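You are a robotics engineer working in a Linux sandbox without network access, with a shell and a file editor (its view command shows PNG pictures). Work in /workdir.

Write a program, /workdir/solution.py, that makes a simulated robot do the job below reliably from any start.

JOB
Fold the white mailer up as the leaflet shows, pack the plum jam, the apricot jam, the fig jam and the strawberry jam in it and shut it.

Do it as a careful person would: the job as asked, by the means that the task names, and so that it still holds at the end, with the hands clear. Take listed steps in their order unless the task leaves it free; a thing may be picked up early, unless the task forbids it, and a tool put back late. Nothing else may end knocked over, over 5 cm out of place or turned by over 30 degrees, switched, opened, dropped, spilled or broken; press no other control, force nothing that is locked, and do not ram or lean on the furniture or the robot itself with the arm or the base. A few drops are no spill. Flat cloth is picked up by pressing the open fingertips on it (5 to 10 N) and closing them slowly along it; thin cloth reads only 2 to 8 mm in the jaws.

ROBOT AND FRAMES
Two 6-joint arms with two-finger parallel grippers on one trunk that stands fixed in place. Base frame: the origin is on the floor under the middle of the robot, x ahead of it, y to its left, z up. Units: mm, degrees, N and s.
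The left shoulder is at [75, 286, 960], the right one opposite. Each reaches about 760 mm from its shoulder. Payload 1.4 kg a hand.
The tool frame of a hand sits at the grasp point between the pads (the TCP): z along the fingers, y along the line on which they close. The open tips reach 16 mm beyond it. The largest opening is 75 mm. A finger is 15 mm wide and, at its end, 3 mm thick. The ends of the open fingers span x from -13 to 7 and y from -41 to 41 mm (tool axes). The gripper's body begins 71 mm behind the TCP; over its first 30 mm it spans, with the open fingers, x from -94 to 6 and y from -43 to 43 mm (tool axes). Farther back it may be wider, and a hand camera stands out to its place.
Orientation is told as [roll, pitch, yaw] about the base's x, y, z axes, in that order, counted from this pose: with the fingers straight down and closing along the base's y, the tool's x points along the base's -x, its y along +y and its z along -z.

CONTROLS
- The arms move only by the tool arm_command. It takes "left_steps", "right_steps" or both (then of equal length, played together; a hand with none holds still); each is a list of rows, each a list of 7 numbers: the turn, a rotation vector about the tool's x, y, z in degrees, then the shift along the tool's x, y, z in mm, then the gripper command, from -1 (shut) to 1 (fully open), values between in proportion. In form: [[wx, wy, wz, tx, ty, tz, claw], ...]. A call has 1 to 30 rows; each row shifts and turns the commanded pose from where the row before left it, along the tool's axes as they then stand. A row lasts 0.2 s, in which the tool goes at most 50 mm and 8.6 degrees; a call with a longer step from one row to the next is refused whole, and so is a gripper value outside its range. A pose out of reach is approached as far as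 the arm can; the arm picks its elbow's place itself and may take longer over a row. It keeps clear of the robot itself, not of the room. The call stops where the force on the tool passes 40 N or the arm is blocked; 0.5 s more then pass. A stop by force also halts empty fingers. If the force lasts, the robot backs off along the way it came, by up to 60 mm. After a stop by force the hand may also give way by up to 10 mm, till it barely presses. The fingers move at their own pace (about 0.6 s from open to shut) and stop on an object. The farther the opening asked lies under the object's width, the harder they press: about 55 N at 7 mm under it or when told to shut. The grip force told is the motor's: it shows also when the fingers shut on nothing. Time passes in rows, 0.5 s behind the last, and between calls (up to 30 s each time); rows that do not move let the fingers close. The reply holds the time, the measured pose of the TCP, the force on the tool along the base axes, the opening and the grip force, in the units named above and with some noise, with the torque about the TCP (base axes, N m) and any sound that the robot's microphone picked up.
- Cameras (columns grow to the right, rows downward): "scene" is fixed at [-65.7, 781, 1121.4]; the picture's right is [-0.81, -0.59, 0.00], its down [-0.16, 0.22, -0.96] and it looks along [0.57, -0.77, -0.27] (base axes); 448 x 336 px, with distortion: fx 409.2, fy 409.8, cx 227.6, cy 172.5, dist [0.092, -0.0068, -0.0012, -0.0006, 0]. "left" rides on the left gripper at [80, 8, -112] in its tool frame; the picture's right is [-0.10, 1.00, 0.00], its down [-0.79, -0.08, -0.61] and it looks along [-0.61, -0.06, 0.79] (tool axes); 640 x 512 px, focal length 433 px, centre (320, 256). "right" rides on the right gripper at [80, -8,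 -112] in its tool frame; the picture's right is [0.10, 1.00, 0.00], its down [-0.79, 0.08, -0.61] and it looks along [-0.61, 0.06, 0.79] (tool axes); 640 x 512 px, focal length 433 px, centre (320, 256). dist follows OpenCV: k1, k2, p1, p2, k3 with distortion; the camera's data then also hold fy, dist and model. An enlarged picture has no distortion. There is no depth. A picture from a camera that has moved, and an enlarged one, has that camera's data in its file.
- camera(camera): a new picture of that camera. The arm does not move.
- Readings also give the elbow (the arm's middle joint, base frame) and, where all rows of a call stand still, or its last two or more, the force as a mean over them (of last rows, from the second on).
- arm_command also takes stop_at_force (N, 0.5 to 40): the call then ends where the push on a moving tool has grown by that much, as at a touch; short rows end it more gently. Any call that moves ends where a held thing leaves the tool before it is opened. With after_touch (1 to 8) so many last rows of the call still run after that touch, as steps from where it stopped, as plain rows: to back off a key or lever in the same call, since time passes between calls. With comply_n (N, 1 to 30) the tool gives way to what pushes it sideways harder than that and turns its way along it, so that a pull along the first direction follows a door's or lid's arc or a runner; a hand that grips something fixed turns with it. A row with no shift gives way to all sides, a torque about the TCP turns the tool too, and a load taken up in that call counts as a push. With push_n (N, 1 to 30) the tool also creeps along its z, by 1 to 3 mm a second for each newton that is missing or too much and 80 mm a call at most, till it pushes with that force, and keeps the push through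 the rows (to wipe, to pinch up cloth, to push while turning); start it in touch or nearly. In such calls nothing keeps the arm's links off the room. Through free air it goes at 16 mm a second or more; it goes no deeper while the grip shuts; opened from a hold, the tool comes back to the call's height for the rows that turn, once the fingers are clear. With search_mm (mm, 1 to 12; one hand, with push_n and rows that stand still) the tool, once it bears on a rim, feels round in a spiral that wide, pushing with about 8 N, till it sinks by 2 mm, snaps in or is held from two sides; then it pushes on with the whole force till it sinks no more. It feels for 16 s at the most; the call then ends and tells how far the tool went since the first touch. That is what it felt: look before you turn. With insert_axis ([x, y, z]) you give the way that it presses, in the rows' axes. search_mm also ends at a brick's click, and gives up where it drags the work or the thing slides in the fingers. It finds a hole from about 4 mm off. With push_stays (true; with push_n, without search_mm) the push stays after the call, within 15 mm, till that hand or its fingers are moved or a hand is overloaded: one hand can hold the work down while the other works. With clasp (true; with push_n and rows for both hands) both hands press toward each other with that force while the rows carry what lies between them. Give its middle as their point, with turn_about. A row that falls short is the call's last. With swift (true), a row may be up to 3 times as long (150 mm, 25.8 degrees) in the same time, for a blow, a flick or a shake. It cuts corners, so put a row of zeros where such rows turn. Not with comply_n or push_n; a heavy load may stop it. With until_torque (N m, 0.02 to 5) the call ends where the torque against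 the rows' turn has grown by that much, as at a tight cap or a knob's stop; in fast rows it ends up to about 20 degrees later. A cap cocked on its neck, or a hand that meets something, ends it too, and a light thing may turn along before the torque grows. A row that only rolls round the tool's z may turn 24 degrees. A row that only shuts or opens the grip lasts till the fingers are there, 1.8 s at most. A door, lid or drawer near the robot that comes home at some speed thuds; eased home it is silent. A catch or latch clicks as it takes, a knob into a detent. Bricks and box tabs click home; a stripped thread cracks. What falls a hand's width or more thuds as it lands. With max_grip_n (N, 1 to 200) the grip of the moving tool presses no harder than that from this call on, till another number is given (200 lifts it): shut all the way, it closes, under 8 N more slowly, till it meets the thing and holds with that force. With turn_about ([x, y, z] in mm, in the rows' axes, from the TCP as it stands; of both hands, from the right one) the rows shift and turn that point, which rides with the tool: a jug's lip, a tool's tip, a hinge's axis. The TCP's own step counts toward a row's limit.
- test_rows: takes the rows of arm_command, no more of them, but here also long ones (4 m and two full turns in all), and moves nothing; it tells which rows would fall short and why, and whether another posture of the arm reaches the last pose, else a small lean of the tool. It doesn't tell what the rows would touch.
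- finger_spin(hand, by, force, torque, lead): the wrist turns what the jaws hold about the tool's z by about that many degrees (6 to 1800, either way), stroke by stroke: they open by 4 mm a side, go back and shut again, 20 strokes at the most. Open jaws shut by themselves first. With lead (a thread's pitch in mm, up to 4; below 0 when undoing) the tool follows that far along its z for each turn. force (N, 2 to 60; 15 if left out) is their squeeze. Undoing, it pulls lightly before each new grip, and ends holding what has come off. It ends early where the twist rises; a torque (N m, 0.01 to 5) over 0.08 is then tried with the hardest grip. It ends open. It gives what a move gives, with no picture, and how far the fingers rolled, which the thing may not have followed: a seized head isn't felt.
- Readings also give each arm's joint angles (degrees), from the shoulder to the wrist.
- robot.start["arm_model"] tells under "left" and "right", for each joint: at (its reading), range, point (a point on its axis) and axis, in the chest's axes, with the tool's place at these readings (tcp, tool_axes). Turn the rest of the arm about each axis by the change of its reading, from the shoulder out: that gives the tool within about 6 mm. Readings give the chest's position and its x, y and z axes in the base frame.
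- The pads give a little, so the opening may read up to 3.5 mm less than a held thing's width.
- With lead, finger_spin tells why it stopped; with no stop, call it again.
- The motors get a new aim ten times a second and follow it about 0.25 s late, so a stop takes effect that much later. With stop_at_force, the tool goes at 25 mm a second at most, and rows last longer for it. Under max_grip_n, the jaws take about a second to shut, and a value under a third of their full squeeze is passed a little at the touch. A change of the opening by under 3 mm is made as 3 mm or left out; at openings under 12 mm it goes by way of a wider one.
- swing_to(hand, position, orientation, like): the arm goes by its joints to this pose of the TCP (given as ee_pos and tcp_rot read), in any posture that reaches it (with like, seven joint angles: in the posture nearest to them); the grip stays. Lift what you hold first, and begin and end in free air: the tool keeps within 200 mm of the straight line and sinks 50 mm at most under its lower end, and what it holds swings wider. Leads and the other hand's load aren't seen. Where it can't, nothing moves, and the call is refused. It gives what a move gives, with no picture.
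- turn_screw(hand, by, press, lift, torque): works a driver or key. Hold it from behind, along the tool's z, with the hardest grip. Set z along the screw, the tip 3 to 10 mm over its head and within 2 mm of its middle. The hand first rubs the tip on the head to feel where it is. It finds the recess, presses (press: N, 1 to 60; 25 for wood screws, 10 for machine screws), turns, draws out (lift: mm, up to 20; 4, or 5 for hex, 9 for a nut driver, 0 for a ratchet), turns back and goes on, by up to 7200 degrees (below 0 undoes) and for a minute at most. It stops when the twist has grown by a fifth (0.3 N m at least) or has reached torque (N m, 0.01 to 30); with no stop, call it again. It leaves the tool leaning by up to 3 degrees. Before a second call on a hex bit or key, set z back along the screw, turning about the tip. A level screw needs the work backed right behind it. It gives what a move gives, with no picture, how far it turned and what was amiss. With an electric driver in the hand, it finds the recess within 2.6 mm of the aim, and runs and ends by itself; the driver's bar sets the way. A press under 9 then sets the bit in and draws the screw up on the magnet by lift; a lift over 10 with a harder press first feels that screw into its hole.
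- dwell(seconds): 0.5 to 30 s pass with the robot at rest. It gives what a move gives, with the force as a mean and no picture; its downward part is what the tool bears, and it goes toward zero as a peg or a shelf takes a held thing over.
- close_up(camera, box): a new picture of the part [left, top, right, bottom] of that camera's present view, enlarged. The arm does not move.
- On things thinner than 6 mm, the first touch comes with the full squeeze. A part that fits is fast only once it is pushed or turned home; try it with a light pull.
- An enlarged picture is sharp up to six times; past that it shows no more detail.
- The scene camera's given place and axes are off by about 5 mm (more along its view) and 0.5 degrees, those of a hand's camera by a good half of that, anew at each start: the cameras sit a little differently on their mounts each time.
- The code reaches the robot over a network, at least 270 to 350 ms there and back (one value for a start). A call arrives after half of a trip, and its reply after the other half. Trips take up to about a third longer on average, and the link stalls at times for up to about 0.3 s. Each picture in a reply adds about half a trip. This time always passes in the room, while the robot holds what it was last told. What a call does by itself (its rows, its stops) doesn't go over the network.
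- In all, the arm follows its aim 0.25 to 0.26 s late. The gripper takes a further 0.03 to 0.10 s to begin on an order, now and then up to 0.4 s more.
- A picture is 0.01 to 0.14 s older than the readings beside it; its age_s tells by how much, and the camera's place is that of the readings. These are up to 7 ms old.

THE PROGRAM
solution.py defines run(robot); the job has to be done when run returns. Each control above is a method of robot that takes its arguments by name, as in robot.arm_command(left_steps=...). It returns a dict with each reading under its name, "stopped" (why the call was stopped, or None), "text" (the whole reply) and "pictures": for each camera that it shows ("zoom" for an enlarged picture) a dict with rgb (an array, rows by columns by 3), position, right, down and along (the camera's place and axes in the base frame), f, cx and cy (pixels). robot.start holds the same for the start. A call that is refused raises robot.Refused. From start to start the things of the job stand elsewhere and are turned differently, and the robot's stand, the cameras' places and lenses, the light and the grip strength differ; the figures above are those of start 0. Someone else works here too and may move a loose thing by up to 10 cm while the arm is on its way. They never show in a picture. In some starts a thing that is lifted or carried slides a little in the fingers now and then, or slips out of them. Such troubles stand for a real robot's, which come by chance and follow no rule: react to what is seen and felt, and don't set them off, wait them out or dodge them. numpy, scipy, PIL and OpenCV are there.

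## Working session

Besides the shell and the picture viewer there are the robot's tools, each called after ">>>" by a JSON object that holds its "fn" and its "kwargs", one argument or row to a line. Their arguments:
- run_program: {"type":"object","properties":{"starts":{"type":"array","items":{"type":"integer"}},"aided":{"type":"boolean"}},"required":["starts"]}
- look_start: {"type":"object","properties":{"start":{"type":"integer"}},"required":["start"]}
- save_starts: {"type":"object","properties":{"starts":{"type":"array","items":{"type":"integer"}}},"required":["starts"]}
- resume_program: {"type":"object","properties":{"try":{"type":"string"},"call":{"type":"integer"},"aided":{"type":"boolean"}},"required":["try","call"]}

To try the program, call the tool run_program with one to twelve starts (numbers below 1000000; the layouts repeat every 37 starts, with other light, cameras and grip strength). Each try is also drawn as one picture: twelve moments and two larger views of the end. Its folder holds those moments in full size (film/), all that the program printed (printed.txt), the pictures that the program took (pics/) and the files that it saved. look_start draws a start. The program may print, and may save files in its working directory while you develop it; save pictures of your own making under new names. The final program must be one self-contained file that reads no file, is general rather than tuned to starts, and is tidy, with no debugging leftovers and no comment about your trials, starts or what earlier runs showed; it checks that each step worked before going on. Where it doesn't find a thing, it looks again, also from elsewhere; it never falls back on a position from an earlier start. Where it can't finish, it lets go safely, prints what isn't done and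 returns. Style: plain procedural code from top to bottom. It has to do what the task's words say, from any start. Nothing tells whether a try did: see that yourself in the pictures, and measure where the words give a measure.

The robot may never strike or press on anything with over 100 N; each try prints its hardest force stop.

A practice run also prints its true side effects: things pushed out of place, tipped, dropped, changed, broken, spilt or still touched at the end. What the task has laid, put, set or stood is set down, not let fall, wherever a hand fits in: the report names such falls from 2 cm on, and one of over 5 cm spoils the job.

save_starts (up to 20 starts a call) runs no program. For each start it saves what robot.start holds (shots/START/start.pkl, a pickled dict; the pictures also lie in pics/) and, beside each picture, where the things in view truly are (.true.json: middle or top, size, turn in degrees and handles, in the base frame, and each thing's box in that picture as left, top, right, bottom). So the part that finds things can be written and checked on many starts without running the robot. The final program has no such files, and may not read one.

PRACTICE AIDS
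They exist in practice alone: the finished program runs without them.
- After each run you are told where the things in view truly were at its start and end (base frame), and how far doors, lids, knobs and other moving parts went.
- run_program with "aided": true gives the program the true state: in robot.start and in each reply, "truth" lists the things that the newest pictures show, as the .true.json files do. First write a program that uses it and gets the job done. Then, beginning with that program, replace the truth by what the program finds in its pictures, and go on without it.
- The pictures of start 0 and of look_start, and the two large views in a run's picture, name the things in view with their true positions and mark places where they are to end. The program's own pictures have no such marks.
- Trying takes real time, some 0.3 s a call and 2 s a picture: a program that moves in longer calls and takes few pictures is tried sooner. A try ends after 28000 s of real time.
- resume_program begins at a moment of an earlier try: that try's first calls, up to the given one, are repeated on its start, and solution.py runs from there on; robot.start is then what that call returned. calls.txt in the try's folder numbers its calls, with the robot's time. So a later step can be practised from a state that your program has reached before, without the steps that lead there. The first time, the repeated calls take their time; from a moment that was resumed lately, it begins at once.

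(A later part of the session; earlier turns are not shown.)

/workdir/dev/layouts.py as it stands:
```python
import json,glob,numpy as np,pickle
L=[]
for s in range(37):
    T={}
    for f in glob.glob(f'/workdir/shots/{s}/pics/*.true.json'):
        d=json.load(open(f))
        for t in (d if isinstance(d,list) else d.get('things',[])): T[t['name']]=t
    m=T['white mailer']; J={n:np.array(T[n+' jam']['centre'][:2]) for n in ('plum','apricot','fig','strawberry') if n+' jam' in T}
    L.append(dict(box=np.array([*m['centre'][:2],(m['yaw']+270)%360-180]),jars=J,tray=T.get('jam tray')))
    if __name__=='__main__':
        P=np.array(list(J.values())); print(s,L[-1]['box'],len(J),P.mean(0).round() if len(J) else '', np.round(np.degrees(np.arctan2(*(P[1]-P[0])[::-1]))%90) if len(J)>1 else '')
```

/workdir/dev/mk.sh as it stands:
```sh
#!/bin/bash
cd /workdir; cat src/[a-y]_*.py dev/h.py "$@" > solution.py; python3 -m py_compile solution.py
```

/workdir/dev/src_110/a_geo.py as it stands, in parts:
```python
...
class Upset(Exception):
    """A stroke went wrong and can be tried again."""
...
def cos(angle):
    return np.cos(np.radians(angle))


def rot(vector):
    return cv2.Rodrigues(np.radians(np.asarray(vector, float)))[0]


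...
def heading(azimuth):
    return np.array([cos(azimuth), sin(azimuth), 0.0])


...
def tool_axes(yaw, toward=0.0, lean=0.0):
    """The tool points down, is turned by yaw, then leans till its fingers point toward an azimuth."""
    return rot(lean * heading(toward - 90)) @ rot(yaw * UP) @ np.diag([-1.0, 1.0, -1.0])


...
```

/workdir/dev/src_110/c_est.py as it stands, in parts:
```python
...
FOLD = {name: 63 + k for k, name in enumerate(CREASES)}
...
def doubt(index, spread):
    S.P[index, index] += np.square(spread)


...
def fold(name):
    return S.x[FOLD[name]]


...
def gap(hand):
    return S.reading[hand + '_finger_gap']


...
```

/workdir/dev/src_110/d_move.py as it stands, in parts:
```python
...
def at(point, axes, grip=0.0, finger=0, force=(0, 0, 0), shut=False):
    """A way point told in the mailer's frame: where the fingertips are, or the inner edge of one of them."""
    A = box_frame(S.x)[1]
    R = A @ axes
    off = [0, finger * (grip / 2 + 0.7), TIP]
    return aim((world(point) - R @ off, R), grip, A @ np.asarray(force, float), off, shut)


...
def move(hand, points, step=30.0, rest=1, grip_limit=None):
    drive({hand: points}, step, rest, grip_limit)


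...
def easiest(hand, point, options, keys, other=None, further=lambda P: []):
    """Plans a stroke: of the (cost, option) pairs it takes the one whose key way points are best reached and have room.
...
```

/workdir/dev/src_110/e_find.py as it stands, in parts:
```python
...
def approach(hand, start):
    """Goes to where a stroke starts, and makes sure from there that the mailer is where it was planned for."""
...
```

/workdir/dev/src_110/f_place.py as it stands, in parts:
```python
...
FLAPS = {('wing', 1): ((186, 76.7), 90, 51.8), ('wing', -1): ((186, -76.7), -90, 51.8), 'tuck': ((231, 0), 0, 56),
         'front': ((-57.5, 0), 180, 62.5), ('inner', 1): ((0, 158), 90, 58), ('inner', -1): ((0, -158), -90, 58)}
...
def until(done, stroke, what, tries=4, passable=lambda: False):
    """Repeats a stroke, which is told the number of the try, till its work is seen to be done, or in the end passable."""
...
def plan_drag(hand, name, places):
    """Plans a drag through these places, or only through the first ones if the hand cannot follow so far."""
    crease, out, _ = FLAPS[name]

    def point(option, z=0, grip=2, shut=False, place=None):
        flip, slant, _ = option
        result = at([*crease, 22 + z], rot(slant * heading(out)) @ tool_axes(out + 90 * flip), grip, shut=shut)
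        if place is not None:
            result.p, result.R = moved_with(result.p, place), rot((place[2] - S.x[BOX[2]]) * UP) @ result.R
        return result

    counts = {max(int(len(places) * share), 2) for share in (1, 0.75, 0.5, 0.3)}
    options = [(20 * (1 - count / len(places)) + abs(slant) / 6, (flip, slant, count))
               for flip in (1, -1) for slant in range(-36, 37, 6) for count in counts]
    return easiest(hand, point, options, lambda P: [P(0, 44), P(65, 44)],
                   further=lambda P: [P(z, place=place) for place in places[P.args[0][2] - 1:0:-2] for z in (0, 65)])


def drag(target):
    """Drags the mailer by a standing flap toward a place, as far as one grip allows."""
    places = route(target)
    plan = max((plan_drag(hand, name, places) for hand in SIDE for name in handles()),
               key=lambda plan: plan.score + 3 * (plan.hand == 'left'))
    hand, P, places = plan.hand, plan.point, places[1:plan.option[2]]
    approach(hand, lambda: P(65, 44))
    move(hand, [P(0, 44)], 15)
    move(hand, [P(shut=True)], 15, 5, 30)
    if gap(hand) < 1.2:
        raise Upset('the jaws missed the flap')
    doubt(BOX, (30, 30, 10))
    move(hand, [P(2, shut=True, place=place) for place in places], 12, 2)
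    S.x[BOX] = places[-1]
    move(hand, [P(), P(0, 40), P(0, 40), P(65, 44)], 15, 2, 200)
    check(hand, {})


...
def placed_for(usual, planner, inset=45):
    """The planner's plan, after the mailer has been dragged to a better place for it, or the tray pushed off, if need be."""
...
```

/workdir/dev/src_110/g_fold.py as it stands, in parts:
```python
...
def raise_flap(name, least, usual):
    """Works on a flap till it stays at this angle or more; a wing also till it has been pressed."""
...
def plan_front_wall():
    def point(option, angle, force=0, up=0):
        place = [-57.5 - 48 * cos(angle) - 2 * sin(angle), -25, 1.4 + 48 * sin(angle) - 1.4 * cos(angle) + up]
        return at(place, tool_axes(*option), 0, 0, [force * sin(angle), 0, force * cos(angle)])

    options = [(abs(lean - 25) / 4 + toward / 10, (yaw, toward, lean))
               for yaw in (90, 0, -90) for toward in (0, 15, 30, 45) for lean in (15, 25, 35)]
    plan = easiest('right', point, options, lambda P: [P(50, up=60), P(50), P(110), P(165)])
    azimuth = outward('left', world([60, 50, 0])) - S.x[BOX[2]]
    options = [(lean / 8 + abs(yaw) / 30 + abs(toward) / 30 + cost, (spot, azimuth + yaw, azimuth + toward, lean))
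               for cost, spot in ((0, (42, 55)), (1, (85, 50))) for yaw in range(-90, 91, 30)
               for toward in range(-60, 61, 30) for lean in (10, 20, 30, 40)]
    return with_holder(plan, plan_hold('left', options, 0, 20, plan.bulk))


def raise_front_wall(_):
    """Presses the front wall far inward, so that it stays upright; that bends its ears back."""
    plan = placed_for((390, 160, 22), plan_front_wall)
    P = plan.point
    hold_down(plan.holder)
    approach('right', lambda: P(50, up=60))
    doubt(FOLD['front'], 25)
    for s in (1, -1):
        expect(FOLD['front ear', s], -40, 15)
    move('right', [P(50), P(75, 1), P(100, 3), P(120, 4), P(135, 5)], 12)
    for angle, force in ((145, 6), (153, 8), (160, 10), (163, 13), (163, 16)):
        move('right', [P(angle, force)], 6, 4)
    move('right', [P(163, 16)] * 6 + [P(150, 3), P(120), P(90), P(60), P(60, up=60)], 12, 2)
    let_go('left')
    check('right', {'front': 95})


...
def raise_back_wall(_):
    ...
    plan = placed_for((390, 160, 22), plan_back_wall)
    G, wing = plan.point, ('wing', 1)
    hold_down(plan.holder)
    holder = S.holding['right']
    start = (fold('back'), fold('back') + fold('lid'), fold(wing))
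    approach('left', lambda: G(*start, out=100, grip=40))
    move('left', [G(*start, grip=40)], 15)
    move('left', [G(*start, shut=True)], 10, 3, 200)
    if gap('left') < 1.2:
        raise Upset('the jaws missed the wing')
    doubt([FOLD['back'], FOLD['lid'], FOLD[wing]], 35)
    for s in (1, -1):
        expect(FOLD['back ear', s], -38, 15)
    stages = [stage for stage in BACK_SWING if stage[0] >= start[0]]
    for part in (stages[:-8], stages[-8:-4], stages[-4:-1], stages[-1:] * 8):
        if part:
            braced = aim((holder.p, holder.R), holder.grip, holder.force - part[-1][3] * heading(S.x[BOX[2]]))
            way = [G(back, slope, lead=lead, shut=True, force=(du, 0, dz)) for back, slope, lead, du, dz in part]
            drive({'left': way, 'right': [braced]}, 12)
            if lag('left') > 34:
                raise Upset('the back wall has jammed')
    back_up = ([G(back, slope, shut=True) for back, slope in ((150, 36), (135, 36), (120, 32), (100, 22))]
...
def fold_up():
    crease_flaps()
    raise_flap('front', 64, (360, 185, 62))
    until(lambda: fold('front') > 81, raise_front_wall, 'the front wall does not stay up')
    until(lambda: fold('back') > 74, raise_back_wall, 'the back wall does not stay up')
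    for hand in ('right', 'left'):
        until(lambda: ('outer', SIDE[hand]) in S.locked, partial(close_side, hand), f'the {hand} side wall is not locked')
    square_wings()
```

```bash
cd /workdir; cat dev/replay.py; tail -30 runs/110_start257/calls.txt | cut -c1-200; ls runs/110_start257/pics | tail -20
```

```text
"""replay.py run_dir : runs the program (with harness) on the recorded hand pictures; the arm goes where it is told"""
import sys,os,glob,json,pickle,numpy as np
from PIL import Image
from scipy.spatial.transform import Rotation as Ro
RUN=os.path.abspath(sys.argv[1]); SRC=sys.argv[2] if len(sys.argv)>2 else RUN+'/solution.py'
src=open(SRC).read()+open('/workdir/dev/h.py').read(); os.makedirs('/tmp/replay',exist_ok=True); os.chdir('/tmp/replay'); exec(src)
JS=[j for j in sorted(glob.glob(RUN+'/pics/*.json')) if not j.endswith('scene.json') and '/000_' not in j]
def cam(j):
    d=json.load(open(j)); A=np.column_stack([d['right'],d['down'],d['along']]); u,_,vt=np.linalg.svd(A); return d,np.array(d['position']),u@vt
class Done(BaseException): pass
class Fake:
    Refused=KeyError
    def __init__(s):
        s.start=dict(text='',stopped=None,pictures=dict(scene={})); s.t=0
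        S.x=np.zeros(90); s.mount={h:camera_mount(S.x,h) for h in SIDE}
        if os.environ.get('MOUNT'):
            for h in SIDE:
                v=next(v for v in (pickle.load(open(f,'rb'))[0] for f in sorted(glob.glob(os.environ['MOUNT']+'/v*.pkl'))) if v['hand']==h)
                _,c,A=cam([j for j in sorted(glob.glob(os.environ['MOUNT']+f'/pics/*_{h}.json')) if '/000_' not in j][0]); p,R=chain(h,v['q'])[:2]; s.mount[h]=(R.T@(c-p),R.T@A)
        for h in SIDE:
            s.start.update({h+'_finger_gap':75,h+'_contact_force':[0,0,0],h+'_ft_torque':[0,0,0],h+'_finger_force':8}); s.put(s.start,h,RUN+f'/pics/000_{h}.json')
        s.last=s.start
    def put(s,r,h,j):
        d,c,A=cam(j); R=A@s.mount[h][1].T; r[h+'_ee_pos']=c-R@s.mount[h][0]; r[h+'_tcp_rot']=roll_pitch_yaw(R); return d
    def arm_command(s,**k):
        r=dict(s.last,text='click')
        for h in SIDE:
            if h+'_steps' in k:
                p,R=S.command[h]; r[h+'_ee_pos']=p; r[h+'_tcp_rot']=roll_pitch_yaw(R); r[h+'_finger_gap']=S.aim[h].grip
                if S.aim[h].p[2]>TABLE+60 and JS and JS[0].endswith(h+'.json'):
                    t=dict(r); s.put(t,h,JS[0])
                    if np.linalg.norm(t[h+'_ee_pos']-p)<45: r=t
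        s.last=r; return r
    def swing_to(s,**k): return s.last
    def camera(s,camera):
        if not JS: raise Done
        j=JS.pop(0); r=dict(s.last); d=s.put(r,camera,j); off=np.linalg.norm(r[camera+'_ee_pos']-S.command[camera][0])
        say('  pic',os.path.basename(j),'off plan',round(off),'' if j.endswith(camera+'.json') else 'OTHER HAND')
        s.last=r; return dict(r,pictures={camera:dict(d,rgb=np.array(Image.open(j[:-4]+'png').convert('RGB')))})
_look=look
def look(hand):
    r=S.robot.camera(camera=hand); S.reading=r; v=make_view(hand,r['pictures'][hand]); _looked(v,hand); return v
try: run(Fake())
except Done: pass
191 541.1 s arm_command
192 541.5 s camera
193 544.9 s arm_command
194 545.2 s camera
195 548.0 s arm_command
196 550.1 s arm_command
197 554.4 s arm_command
198 557.3 s arm_command
199 557.7 s camera
200 562.7 s arm_command
201 563.1 s camera
202 566.9 s arm_command
203 569.0 s arm_command
204 573.3 s arm_command
205 576.2 s arm_command
206 576.5 s camera
207 581.2 s arm_command
208 581.6 s camera
209 584.3 s arm_command
210 586.4 s arm_command
211 590.7 s arm_command
212 593.6 s arm_command
213 594.0 s camera
214 598.9 s arm_command
215 599.2 s camera
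216 603.5 s arm_command
217 605.6 s arm_command
218 610.0 s arm_command
219 612.9 s arm_command
220 613.3 s camera
224_left.json
224_left.png
231_left.json
231_left.png
233_left.json
233_left.png
238_left.json
238_left.png
241_left.json
241_left.png
246_left.json
246_left.png
248_left.json
248_left.png
254_left.json
254_left.png
256_left.json
256_left.png
261_left.json
261_left.png
```

View /workdir/runs/110_start257/film.png

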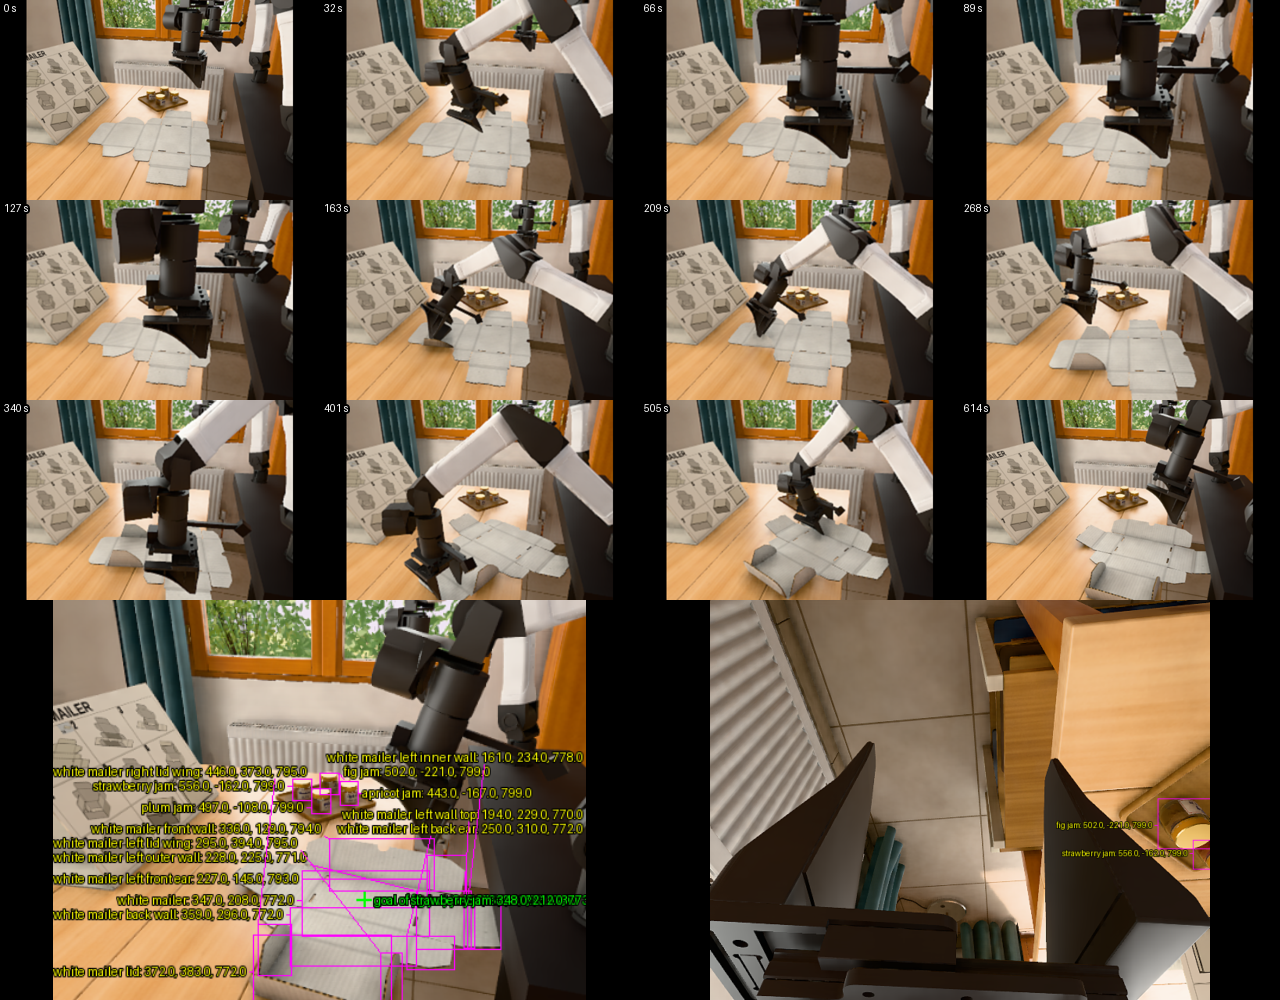

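```bash
cd /workdir; MOUNT=runs/109_start256 timeout 550 python3 dev/replay.py runs/110_start257 2>&1 | tail -5; grep -v "^  \. " /tmp/replay/log.txt | sed -n '/fold_up/,$p' | cut -c1-170 | tail -75; grep -v "arm_command\|camera" runs/110_start257/calls.txt | head
```

```text
    try: run(Fake())
             ~~~~^^
  File "/workdir/dev/replay.py", line 18, in __init__
    v=next(v for v in (pickle.load(open(f,'rb'))[0] for f in sorted(glob.glob(os.environ['MOUNT']+'/v*.pkl'))) if v['hand']==h)
StopIteration
2 2.7 s swing_to
4 6.5 s swing_to
73 198.6 s swing_to
106 295.6 s swing_to
158 447.9 s swing_to
183 519.3 s swing_to
```

```bash
cd /workdir; MOUNT=/workdir/runs/109_start256 timeout 550 python3 dev/replay.py runs/110_start257 2>&1 | tail -5; grep -v "^  \. " /tmp/replay/log.txt | sed -n '/fold_up/,$p' | cut -c1-150 | tail -52
```

```text
Stopped because 'left_joint angles'. Not done: folding the mailer up, packing the jars, shutting the lid.
   !! 58 click
   !! 59 click
   !! 60 click
   !! 61 click
  pic 082_left.json off plan 13 
  fit 62 l [0.95]  moved [-1.  1.  0.] wL=28~1/nan?
== 62 t0 fold_flap l 12 [-1, -30] wL [392. 162.   3.]
   !! 63 click
  pic 085_left.json off plan 4 
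  fit 64 l [0.97]  moved [0. 0. 0.]
   !! 65 click
   !! 66 click
   !! 67 click
   !! 68 click
  pic 093_left.json off plan 2 
  fit 69 l [0.7]  moved [ 3. -1. -0.] wL=77~30/nan?
   !! 70 click
  pic 096_left.json off plan 245 
  fit 71 l [0.97]  moved [-2.  0.  0.] wL=78~1/nan?
== 71 t0 press_flap l 12 [-1, -30] wL [393. 160.   4.]
   !! 72 click
  pic 101_left.json off plan 6 
  fit 73 l [0.72]  moved [ 2.  0. -1.]
   !! 74 click
   !! 75 click
   !! 76 click
  pic 103_left.json off plan 237 
  fit 77 l [0.96]  moved [ 4.  3. -0.] wL=91~6/nan?
   !! 78 click
  pic 106_left.json off plan 285 
  fit 79 l [0.97]  moved [-5.  0. -1.] wL=91~6/nan?
   !! 80 click
  pic 114_left.json off plan 251 
  fit 81 l [0.65]  moved [-0. -3.  0.] wL=91~6/nan?
   !! 82 click
   !! 83 click
  pic 116_left.json off plan 194 
  fit 84 l [0.93]  moved [-1. -2.  1.] wL=91~1/nan?
== 84 t0 lift_flap l 12 [1, 35] wR 0 [391. 157.   5.]
   !! 85 click
  pic 122_left.json off plan 288 
  fit 86 l [0.0, 0.92]  moved [  58. -105.    0.]
   !! UPSET 86 the mailer has been moved in ['crease_flaps', 'raise_flap', 'until', 'stroke', 'lift_flap', 'approach']
== 86 t0 recover [336. 236.  12.]
   !! ERROR Traceback (most recent call last):
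  File "<string>", line 2356, in run
  File "<string>", line 2256, in run
  File "<string>", line 1238, in clear_hands
  File "<string>", line 916, in withdraw
KeyError: 'left_joint angles'

== end 86 None 
```

```bash
cd /workdir; python3 - <<'E'
from PIL import Image, ImageDraw
import glob
f=sorted(glob.glob('runs/110_start257/pics/*_left.png'))[-16:]
W,H=320,256
im=Image.new('RGB',(W*4,H*4))
for i,p in enumerate(f):
    t=Image.open(p).convert('RGB').resize((W,H)); ImageDraw.Draw(t).text((4,4),p[-12:-9],fill='red'); im.paste(t,(i%4*W,i//4*H))
im.save('pics/m.png')
E
sed -n 150,192p runs/110_start257/calls.txt | tr '\n' ';' | sed 's/arm_command/A/g; s/camera/C/g'
```

```text
150 419.6 s C;151 426.4 s A;152 429.0 s A;153 432.3 s A;154 434.6 s A;155 439.4 s A;156 439.8 s C;157 446.8 s A;158 447.9 s swing_to;159 448.3 s C;160 452.0 s A;161 453.6 s A;162 455.2 s A;163 457.3 s A;164 460.4 s A;165 465.6 s A;166 471.4 s A;167 472.7 s A;168 473.1 s C;169 475.9 s A;170 476.3 s C;171 482.8 s A;172 485.4 s A;173 490.0 s A;174 495.0 s A;175 495.4 s C;176 498.0 s A;177 498.4 s C;178 505.0 s A;179 507.5 s A;180 511.1 s A;181 514.0 s A;182 518.2 s A;183 519.3 s swing_to;184 519.8 s C;185 524.4 s A;186 524.8 s C;187 529.2 s A;188 531.0 s A;189 533.2 s A;190 536.5 s A;191 541.1 s A;192 541.5 s C;
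```

View /workdir/pics/m.png

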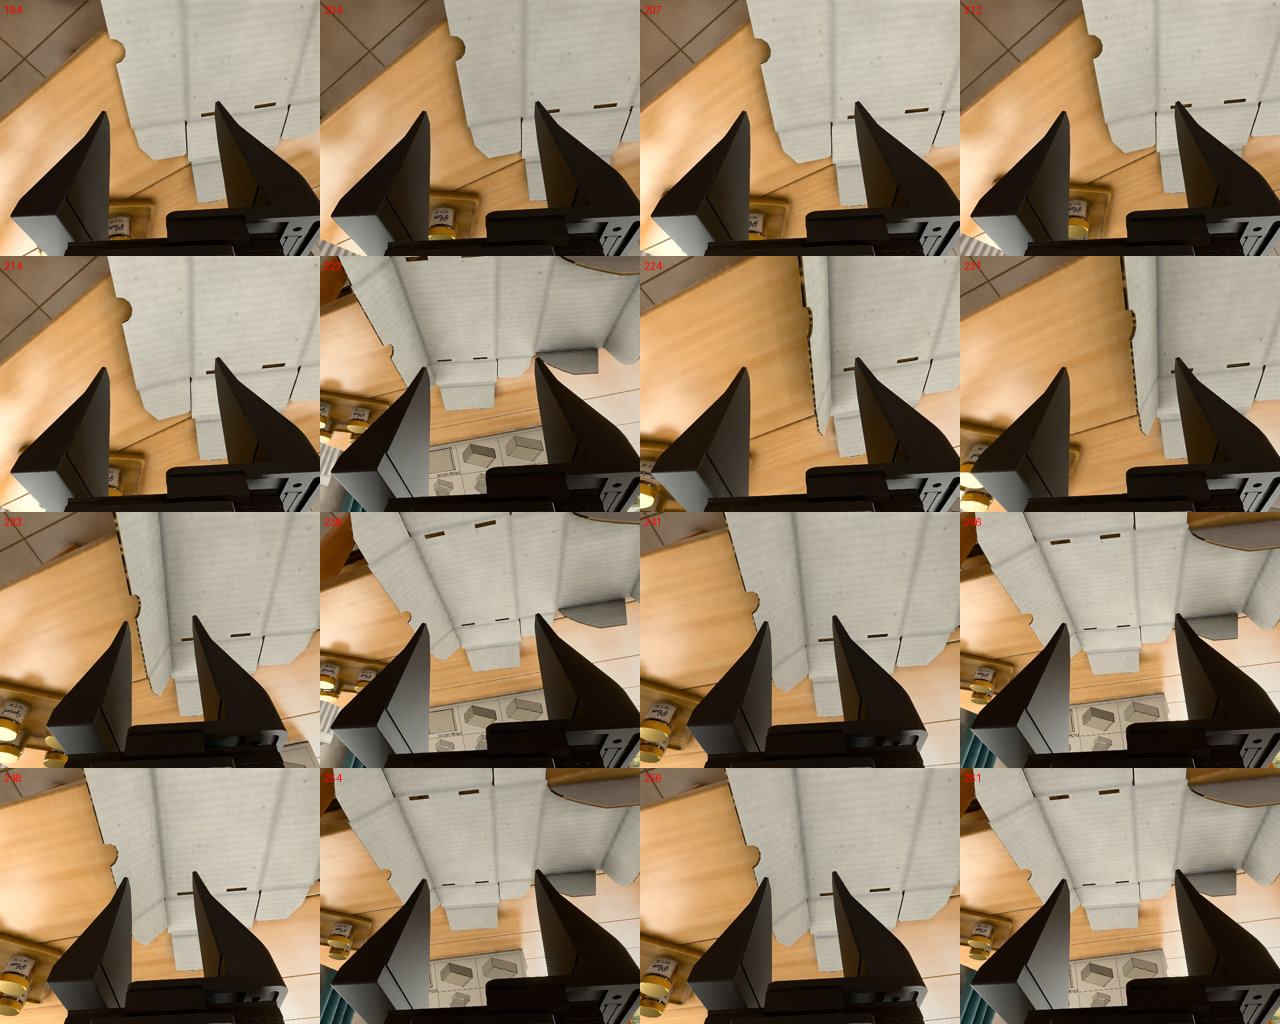

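```bash
cd /workdir; python3 - <<'E'
def sub(f,a,b):
    s=open(f).read(); assert s.count(a)==1,(f,a,s.count(a)); open(f,'w').write(s.replace(a,b))
G='src/g_fold.py'; F='src/f_place.py'
sub(F,'''    """Plans a drag through these places, or only through the first ones if the hand cannot follow so far."""
    crease, out, _ = FLAPS[name]

    def point(option, z=0, grip=2, shut=False, place=None):
        flip, slant, _ = option
        result = at([*crease, 22 + z], rot(slant * heading(out)) @ tool_axes(out + 90 * flip), grip, shut=shut)
''','''    """Plans a drag through these places, or only through the first ones if the hand cannot follow so far.

    While they are open, the jaws stand wider by as much as the flap overhangs its crease.
    """
    crease, out, depth = FLAPS[name]
    angle = fold(name)

    def point(option, z=0, grip=2, shut=False, place=None):
        flip, slant, _ = option
        overhang = min(depth * cos(angle), 31) * (grip > 2)
        result = at(np.array([*crease, 22 + z]) + overhang / 2 * heading(out),
                    rot(slant * heading(out)) @ tool_axes(out + 90 * flip), grip + abs(overhang), shut=shut)
''')
sub(F,'''    return easiest(hand, point, options, lambda P: [P(0, 44), P(65, 44)],
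                   further=lambda P: [P(z, place=place) for place in places[P.args[0][2] - 1:0:-2] for z in (0, 65)])
''','''    plan = easiest(hand, point, options, lambda P: [P(0, 44), P(65, 44)],
                   further=lambda P: [P(z, place=place) for place in places[P.args[0][2] - 1:0:-2] for z in (0, 65)])
    plan.name = name
    return plan
''')
sub(F,'''    if gap(hand) < 1.2:
        raise Upset('the jaws missed the flap')''','''    if gap(hand) < 1.2:
        doubt(FOLD[plan.name], 25)
        raise Upset('the jaws missed the flap')''')
sub(G,'''    if gap('left') < 1.2:
        raise Upset('the jaws missed the wing')
    doubt([FOLD['back'], FOLD['lid'], FOLD[wing]], 35)
''','''    doubt([FOLD['back'], FOLD['lid'], FOLD[wing]], 35)
    if gap('left') < 1.2:
        raise Upset('the jaws missed the wing')
''')
sub(G,"[P(50, up=60), P(50), P(110), P(165)]","[P(30, up=72), P(30), P(110), P(165)]")
sub(G,"approach('right', lambda: P(50, up=60))","approach('right', lambda: P(30, up=72))")
sub(G,"move('right', [P(50), P(75, 1)","move('right', [P(30), P(50), P(75, 1)")
sub(G,'''    plan = placed_for((390, 160, 22), plan_front_wall)
''','''    raise_flap('front', 64, (360, 185, 62))
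    plan = placed_for((390, 160, 22), plan_front_wall)
''')
sub(G,'''    raise_flap('front', 64, (360, 185, 62))
    until(lambda: fold('front') > 81, raise_front_wall, 'the front wall does not stay up')
    until(lambda: fold('back') > 74, raise_back_wall, 'the back wall does not stay up')
''','''    until(lambda: fold('front') > 81, raise_front_wall, 'the front wall does not stay up', 6)
    until(lambda: fold('back') > 74, raise_back_wall, 'the back wall does not stay up', 6)
''')
E
grep -h "front=" runs/109_start*/log.txt runs/108_start*/log.txt >/dev/null; for d in runs/109_start* runs/108_start*; do sed -n '1,/raise_front_wall/p' $d/log.txt | grep "fit" | tail -1 | grep -o "front=[^ ]*" | tr '\n' ' '; done
```

```text
front=74~1/74 front=74~1/73 front=77~1/77 front=78~1/78 front=78~1/78 front=75~1/74 front=79~1/78 front=75~1/76 front=75~1/73 front=75~1/73 front=75~1/74 front=75~1/76 front=75~1/73 front=77~1/76 front=75~1/74 front=75~1/74 front=76~1/75 front=80~1/80 front=75~1/74 front=76~1/76 front=75~1/74 front=78~1/78 front=77~1/77 
```

```bash
cd /workdir; dev/mk.sh; awk 'length>130{print FILENAME": "FNR}' src/*.py; (python3 dev/dry.py $(seq 0 2 36) > /tmp/d0.txt 2>&1 &); python3 dev/dry.py $(seq 1 2 35) > /tmp/d1.txt 2>&1; sleep 25; cat /tmp/d0.txt /tmp/d1.txt | sort -n | awk '{n=0; o=""; for(i=6;i<=NF;i++){ if($i ~ /^>/) n++; else o=o" "$i}; printf "%s %s d%d%s; ", $1,$4,n,o}'
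```

```text
0 t964 d5 lid:10; 1 t978 d5 lid:10; 2 t959 d5 lid:10; 3 t969 d6 lid:10; 4 t988 d7 lid:9; 5 t973 d6 lid:10; 6 t961 d5 fold_fl:4 lid:10; 7 t970 d6 lid:10; 8 t998 d7 lid:9; 9 t952 d5 lid:10; 10 t958 d5 [fold_ear r thing-4] lid:10; 11 t968 d6 lid:10; 12 t974 d5 lid:10; 13 t969 d6 fold_fl:3 lid:9; 14 t970 d5 lid:10; 15 t957 d5 lid:10; 16 t989 d7 lid:9; 17 t986 d7 lid:9; 18 t966 d5 lid:10; 19 t974 d6 lid:10; 20 t974 d6 lid:9; 21 t991 d7 [fold_ear r thing-4] lid:9; 22 t987 d7 lid:9; 23 t962 d5 lid:10; 24 t950 d4 lid:10; 25 t946 d4 lid:10; 26 t969 d5 lid:10; 27 t1036 d8 [push_tray r thing-9] PUSH-21 [fold_ear r thing-3] roll_or:4 lid:10; 28 t973 d6 lid:9; 29 t960 d5 lid:10; 30 t985 d7 lid:9; 31 t966 d6 lid:9; 32 t1006 d8 lid:9; 33 t958 d5 lid:10; 34 t973 d6 lid:10; 35 t956 d5 lid:10; 36 t966 d5 lid:10; 
```

```bash
cd /workdir; diff -rq src dev/src_110; dev/mk.sh; tail -c 300 solution.py; ls runs | tail -3; cp -r src dev/src_111
```

```text
Files src/f_place.py and dev/src_110/f_place.py differ
Files src/g_fold.py and dev/src_110/g_fold.py differ
_init__(s,*a),say('   !! UNFINISHED',D.n,*a))[0]
_run=run
def run(robot):
    D.scene={k:v for k,v in robot.start['pictures']['scene'].items() if k!='rgb'}
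    try: _run(Spy(robot))
    except Exception: say('   !! ERROR',traceback.format_exc())
    say('== end',D.n,S.reading.get('clock'),tstate())
110_start266
110_start267
110_start268
```

>>> {"fn": "run_program", "kwargs": {
  "starts": [257,259,267,269,270,271,272,273,274,275,276,277],
  "aided": true
}}

```text
start 257: the program ran to its end; ended at 1284 s after 477 calls; force stops 0; side effects: none; picture: runs/111_start257/film.png
truly, at the start (base frame, mm): white mailer middle [388.0, 149.0, 771.0], turned -86.0 degrees; plum jam middle [497.0, -108.0, 799.0], turned -120.0 degrees; white mailer inside top [392.0, 149.0, 773.0], turned -86.0 degrees; apricot jam middle [443.0, -167.0, 799.0], turned -144.0 degrees; fig jam middle [502.0, -221.0, 799.0], turned -120.0 degrees; strawberry jam middle [556.0, -162.0, 799.0], turned -144.0 degrees; white mailer front wall middle [300.0, 142.0, 771.0], turned to 0.0 degrees (shut 90.0, open 0.0); white mailer right front ear middle [309.0, 32.0, 771.0], turned to -0.0 degrees (shut 90.0, open 0.0); white mailer right outer wall middle [397.0, 29.0, 771.0], turned to -0.0 degrees (shut 90.0, open 0.0); white mailer left front ear middle [293.0, 252.0, 771.0], turned to -0.0 degrees (shut 90.0, open 0.0); white mailer right wall top middle [400.0, -6.0, 771.0], turned to 0.0 degrees (shut 90.0, open 0.0); white mailer left outer wall middle [379.0, 268.0, 771.0], turned to -0.0 degrees (shut 90.0, open 0.0); white mailer back wall middle [477.0, 155.0, 771.0], turned to -0.0 degrees (shut 90.0, open 0.0); white mailer right inner wall middle [402.0, -40.0, 771.0], turned to 0.0 degrees (shut 90.0, open 0.0); white mailer right back ear middle [484.0, 45.0, 771.0], turned to 0.0 degrees (shut 90.0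, open 0.0); white mailer left wall top middle [377.0, 303.0, 771.0], turned to 0.0 degrees (shut 90.0, open 0.0)
truly, at the end (base frame, mm): white mailer left wall top middle [339.0, 155.0, 835.0], turned to 89.0 degrees (shut 90.0, open 0.0); white mailer left lid wing middle [345.0, 151.0, 809.0], turned to 89.1 degrees (shut 90.0, open 0.0); white mailer lid middle [404.0, 101.0, 832.0], turned to 91.5 degrees (shut 90.0, open 0.0); white mailer left outer wall middle [336.0, 157.0, 803.0], turned to 89.6 degrees (shut 90.0, open 0.0); white mailer back wall middle [440.0, 144.0, 803.0], turned to 90.9 degrees (shut 90.0, open 0.0); white mailer tuck flap middle [369.0, 58.0, 802.0], turned to 88.1 degrees (shut 90.0, open 0.0); white mailer front wall middle [367.0, 56.0, 803.0], turned to 89.3 degrees (shut 90.0, open 0.0); white mailer right wall top middle [470.0, 46.0, 834.0], turned to 91.0 degrees (shut 90.0, open 0.0); white mailer right lid wing middle [464.0, 52.0, 809.0], turned to 89.9 degrees (shut 90.0, open 0.0); white mailer right inner wall middle [467.0, 48.0, 803.0], turned to 88.3 degrees (shut 90.0, open 0.0); white mailer right outer wall middle [472.0, 44.0, 803.0], turned to 89.6 degrees (shut 90.0, open 0.0); jam tray middle [499.0, -164.0, 776.0], turned -132.0 degrees
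truly, parts that move: white mailer front wall turns from 90 (shut) to 0 (open) degrees: 0 at the start, 0 to 158.5 on the way, 89.3 at the end; white mailer right front ear turns from 90 (shut) to 0 (open) degrees: -0 at the start, -61.5 to 166.1 on the way, 89.5 at the end; white mailer right outer wall turns from 90 (shut) to 0 (open) degrees: -0 at the start, -0.1 to 90.4 on the way, 89.6 at the end; white mailer left front ear turns from 90 (shut) to 0 (open) degrees: -0 at the start, -61.5 to 167 on the way, 89.5 at the end; white mailer right wall top turns from 90 (shut) to 0 (open) degrees: 0 at the start, -0.1 to 92.7 on the way, 91 at the end; white mailer left outer wall turns from 90 (shut) to 0 (open) degrees: -0 at the start, -0.1 to 90.3 on the way, 89.6 at the end; white mailer back wall turns from 90 (shut) to 0 (open) degrees: -0 at the start, -0.1 to 160.7 on the way, 90.9 at the end; white mailer right inner wall turns from 90 (shut) to 0 (open) degrees: 0 at the start, 0 to 123.4 on the way, 88.3 at the end

start 259: the program ran to its end; ended at 1277 s after 480 calls; force stops 0; side effects: none; picture: runs/111_start259/film.png
truly, at the start (base frame, mm): white mailer middle [382.0, 237.0, 771.0], turned -131.0 degrees; plum jam middle [530.0, -301.0, 799.0], turned 123.0 degrees; white mailer inside top [386.0, 234.0, 773.0], turned -131.0 degrees; apricot jam middle [502.0, -226.0, 799.0], turned 99.0 degrees; fig jam middle [427.0, -255.0, 799.0], turned 123.0 degrees; strawberry jam middle [456.0, -330.0, 799.0], turned 99.0 degrees; white mailer right inner wall middle [259.0, 93.0, 771.0], turned to 0.0 degrees (shut 90.0, open 0.0); white mailer right wall top middle [282.0, 119.0, 771.0], turned to -0.0 degrees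 (shut 90.0, open 0.0); white mailer right outer wall middle [304.0, 146.0, 771.0], turned to -0.0 degrees (shut 90.0, open 0.0); white mailer right back ear middle [377.0, 96.0, 771.0], turned to -0.0 degrees (shut 90.0, open 0.0); white mailer right front ear middle [244.0, 210.0, 771.0], turned to -0.0 degrees (shut 90.0, open 0.0); white mailer right lid wing middle [451.0, 46.0, 771.0], turned to 0.0 degrees (shut 90.0, open 0.0); white mailer back wall middle [450.0, 179.0, 771.0], turned to -0.0 degrees (shut 90.0, open 0.0); white mailer front wall middle [315.0, 295.0, 771.0], turned to 0.0 degrees (shut 90.0, open 0.0); white mailer lid middle [516.0, 122.0, 771.0], turned to 0.0 degrees (shut 90.0, open 0.0); white mailer left back ear middle [521.0, 264.0, 771.0], turned to 0.0 degrees (shut 90.0, open 0.0)
truly, at the end (base frame, mm): white mailer left wall top middle [352.0, 151.0, 834.0], turned to 90.5 degrees (shut 90.0, open 0.0); white mailer left lid wing middle [359.0, 147.0, 809.0], turned to 89.7 degrees (shut 90.0, open 0.0); white mailer left outer wall middle [350.0, 153.0, 803.0], turned to 89.6 degrees (shut 90.0, open 0.0); white mailer lid middle [418.0, 96.0, 832.0], turned to 91.5 degrees (shut 90.0, open 0.0); white mailer back wall middle [454.0, 140.0, 803.0], turned to 90.9 degrees (shut 90.0, open 0.0); white mailer tuck flap middle [382.0, 54.0, 802.0], turned to 88.1 degrees (shut 90.0, open 0.0); white mailer front wall middle [380.0, 52.0, 803.0], turned to 89.3 degrees (shut 90.0, open 0.0); white mailer right wall top middle [483.0, 41.0, 835.0], turned to 90.2 degrees (shut 90.0, open 0.0); white mailer right inner wall middle [480.0, 44.0, 803.0], turned to 89.1 degrees (shut 90.0, open 0.0); white mailer right outer wall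 middle [485.0, 39.0, 803.0], turned to 89.6 degrees (shut 90.0, open 0.0); jam tray middle [479.0, -278.0, 776.0], turned 111.0 degrees
truly, parts that move: white mailer right inner wall turns from 90 (shut) to 0 (open) degrees: 0 at the start, 0 to 132.9 on the way, 89.1 at the end; white mailer right wall top turns from 90 (shut) to 0 (open) degrees: -0 at the start, -0.1 to 91.7 on the way, 90.2 at the end; white mailer right outer wall turns from 90 (shut) to 0 (open) degrees: -0 at the start, -0.1 to 90.4 on the way, 89.6 at the end; white mailer right back ear turns from 90 (shut) to 0 (open) degrees: -0 at the start, -76.6 to 172 on the way, 89.5 at the end; white mailer right front ear turns from 90 (shut) to 0 (open) degrees: -0 at the start, -36.2 to 166.6 on the way, 89.5 at the end; white mailer right lid wing turns from 90 (shut) to 0 (open) degrees: 0 at the start, 0 to 165 on the way, 91.5 at the end; white mailer back wall turns from 90 (shut) to 0 (open) degrees: -0 at the start, -0.1 to 160.8 on the way, 90.9 at the end; white mailer front wall turns from 90 (shut) to 0 (open) degrees: 0 at the start, 0 to 158.5 on the way, 89.3 at the end

start 267: the program ran to its end; ended at 1303 s after 493 calls; force stops 0; side effects: none; picture: runs/111_start267/film.png
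truly, at the start (base frame, mm): white mailer middle [478.0, 158.0, 771.0], turned -91.0 degrees; plum jam middle [534.0, -306.0, 799.0], turned 113.0 degrees; white mailer inside top [482.0, 158.0, 773.0], turned -91.0 degrees; apricot jam middle [518.0, -227.0, 799.0], turned 89.0 degrees; fig jam middle [440.0, -243.0, 799.0], turned 113.0 degrees; strawberry jam middle [455.0, -321.0, 799.0], turned 89.0 degrees; white mailer right front ear middle [388.0, 49.0, 771.0], turned to -0.0 degrees (shut 90.0, open 0.0); white mailer front wall middle [389.0, 160.0, 771.0], turned to 0.0 degrees (shut 90.0, open 0.0); white mailer right outer wall middle [475.0, 38.0, 771.0], turned to -0.0 degrees (shut 90.0, open 0.0); white mailer right wall top middle [474.0, 3.0, 771.0], turned to 0.0 degrees (shut 90.0, open 0.0); white mailer right inner wall middle [473.0, -31.0, 771.0], turned to 0.0 degrees (shut 90.0, open 0.0); white mailer left front ear middle [392.0, 270.0, 771.0], turned to -0.0 degrees (shut 90.0, open 0.0); white mailer right back ear middle [563.0, 45.0, 771.0], turned to -0.0 degrees (shut 90.0, open 0.0); white mailer left outer wall middle [480.0, 278.0, 771.0], turned to -0.0 degrees (shut 90.0, open 0.0); white mailer back wall middle [567.0, 156.0, 771.0], turned to -0.0 degrees (shut 90.0, open 0.0); white mailer left wall top middle [481.0, 313.0, 771.0], turned to 0.0 degrees (shut 90.0, open 0.0)
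truly, at the end (base frame, mm): white mailer left wall top middle [382.0, 140.0, 835.0], turned to 88.7 degrees (shut 90.0, open 0.0); white mailer left lid wing middle [389.0, 136.0, 809.0], turned to 89.2 degrees (shut 90.0, open 0.0); white mailer lid middle [452.0, 90.0, 832.0], turned to 91.5 degrees (shut 90.0, open 0.0); white mailer left outer wall middle [379.0, 142.0, 803.0], turned to 89.6 degrees (shut 90.0, open 0.0); white mailer back wall middle [485.0, 136.0, 803.0], turned to 90.9 degrees (shut 90.0, open 0.0); white mailer tuck flap middle [419.0, 46.0, 802.0], turned to 88.1 degrees (shut 90.0, open 0.0); white mailer front wall middle [417.0, 43.0, 803.0], turned to 89.4 degrees (shut 90.0, open 0.0); white mailer right wall top middle [520.0, 40.0, 835.0], turned to 88.6 degrees (shut 90.0, open 0.0); white mailer right lid wing middle [514.0, 46.0, 809.0], turned to 90.5 degrees (shut 90.0, open 0.0); white mailer right inner wall middle [517.0, 42.0, 804.0], turned to 90.7 degrees (shut 90.0, open 0.0); white mailer right outer wall middle [523.0, 38.0, 803.0], turned to 89.6 degrees (shut 90.0, open 0.0); jam tray middle [487.0, -274.0, 776.0], turned 101.0 degrees
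truly, parts that move: white mailer right front ear turns from 90 (shut) to 0 (open) degrees: -0 at the start, -47.3 to 162.5 on the way, 89.5 at the end; white mailer front wall turns from 90 (shut) to 0 (open) degrees: 0 at the start, 0 to 154.1 on the way, 89.4 at the end; white mailer right outer wall turns from 90 (shut) to 0 (open) degrees: -0 at the start, -0.2 to 90.4 on the way, 89.6 at the end; white mailer right wall top turns from 90 (shut) to 0 (open) degrees: 0 at the start, -0.1 to 90.9 on the way, 88.6 at the end; white mailer right inner wall turns from 90 (shut) to 0 (open) degrees: 0 at the start, 0 to 132.3 on the way, 90.7 at the end; white mailer left front ear turns from 90 (shut) to 0 (open) degrees: -0 at the start, -47.3 to 162.3 on the way, 89.5 at the end; white mailer right back ear turns from 90 (shut) to 0 (open) degrees: -0 at the start, -75.8 to 172 on the way, 89.5 at the end; white mailer left outer wall turns from 90 (shut) to 0 (open) degrees: -0 at the start, -0.7 to 90.4 on the way, 89.6 at the end

start 269: the program ran to its end; ended at 1359 s after 508 calls; force stops 0; side effects: none; picture: runs/111_start269/film.png
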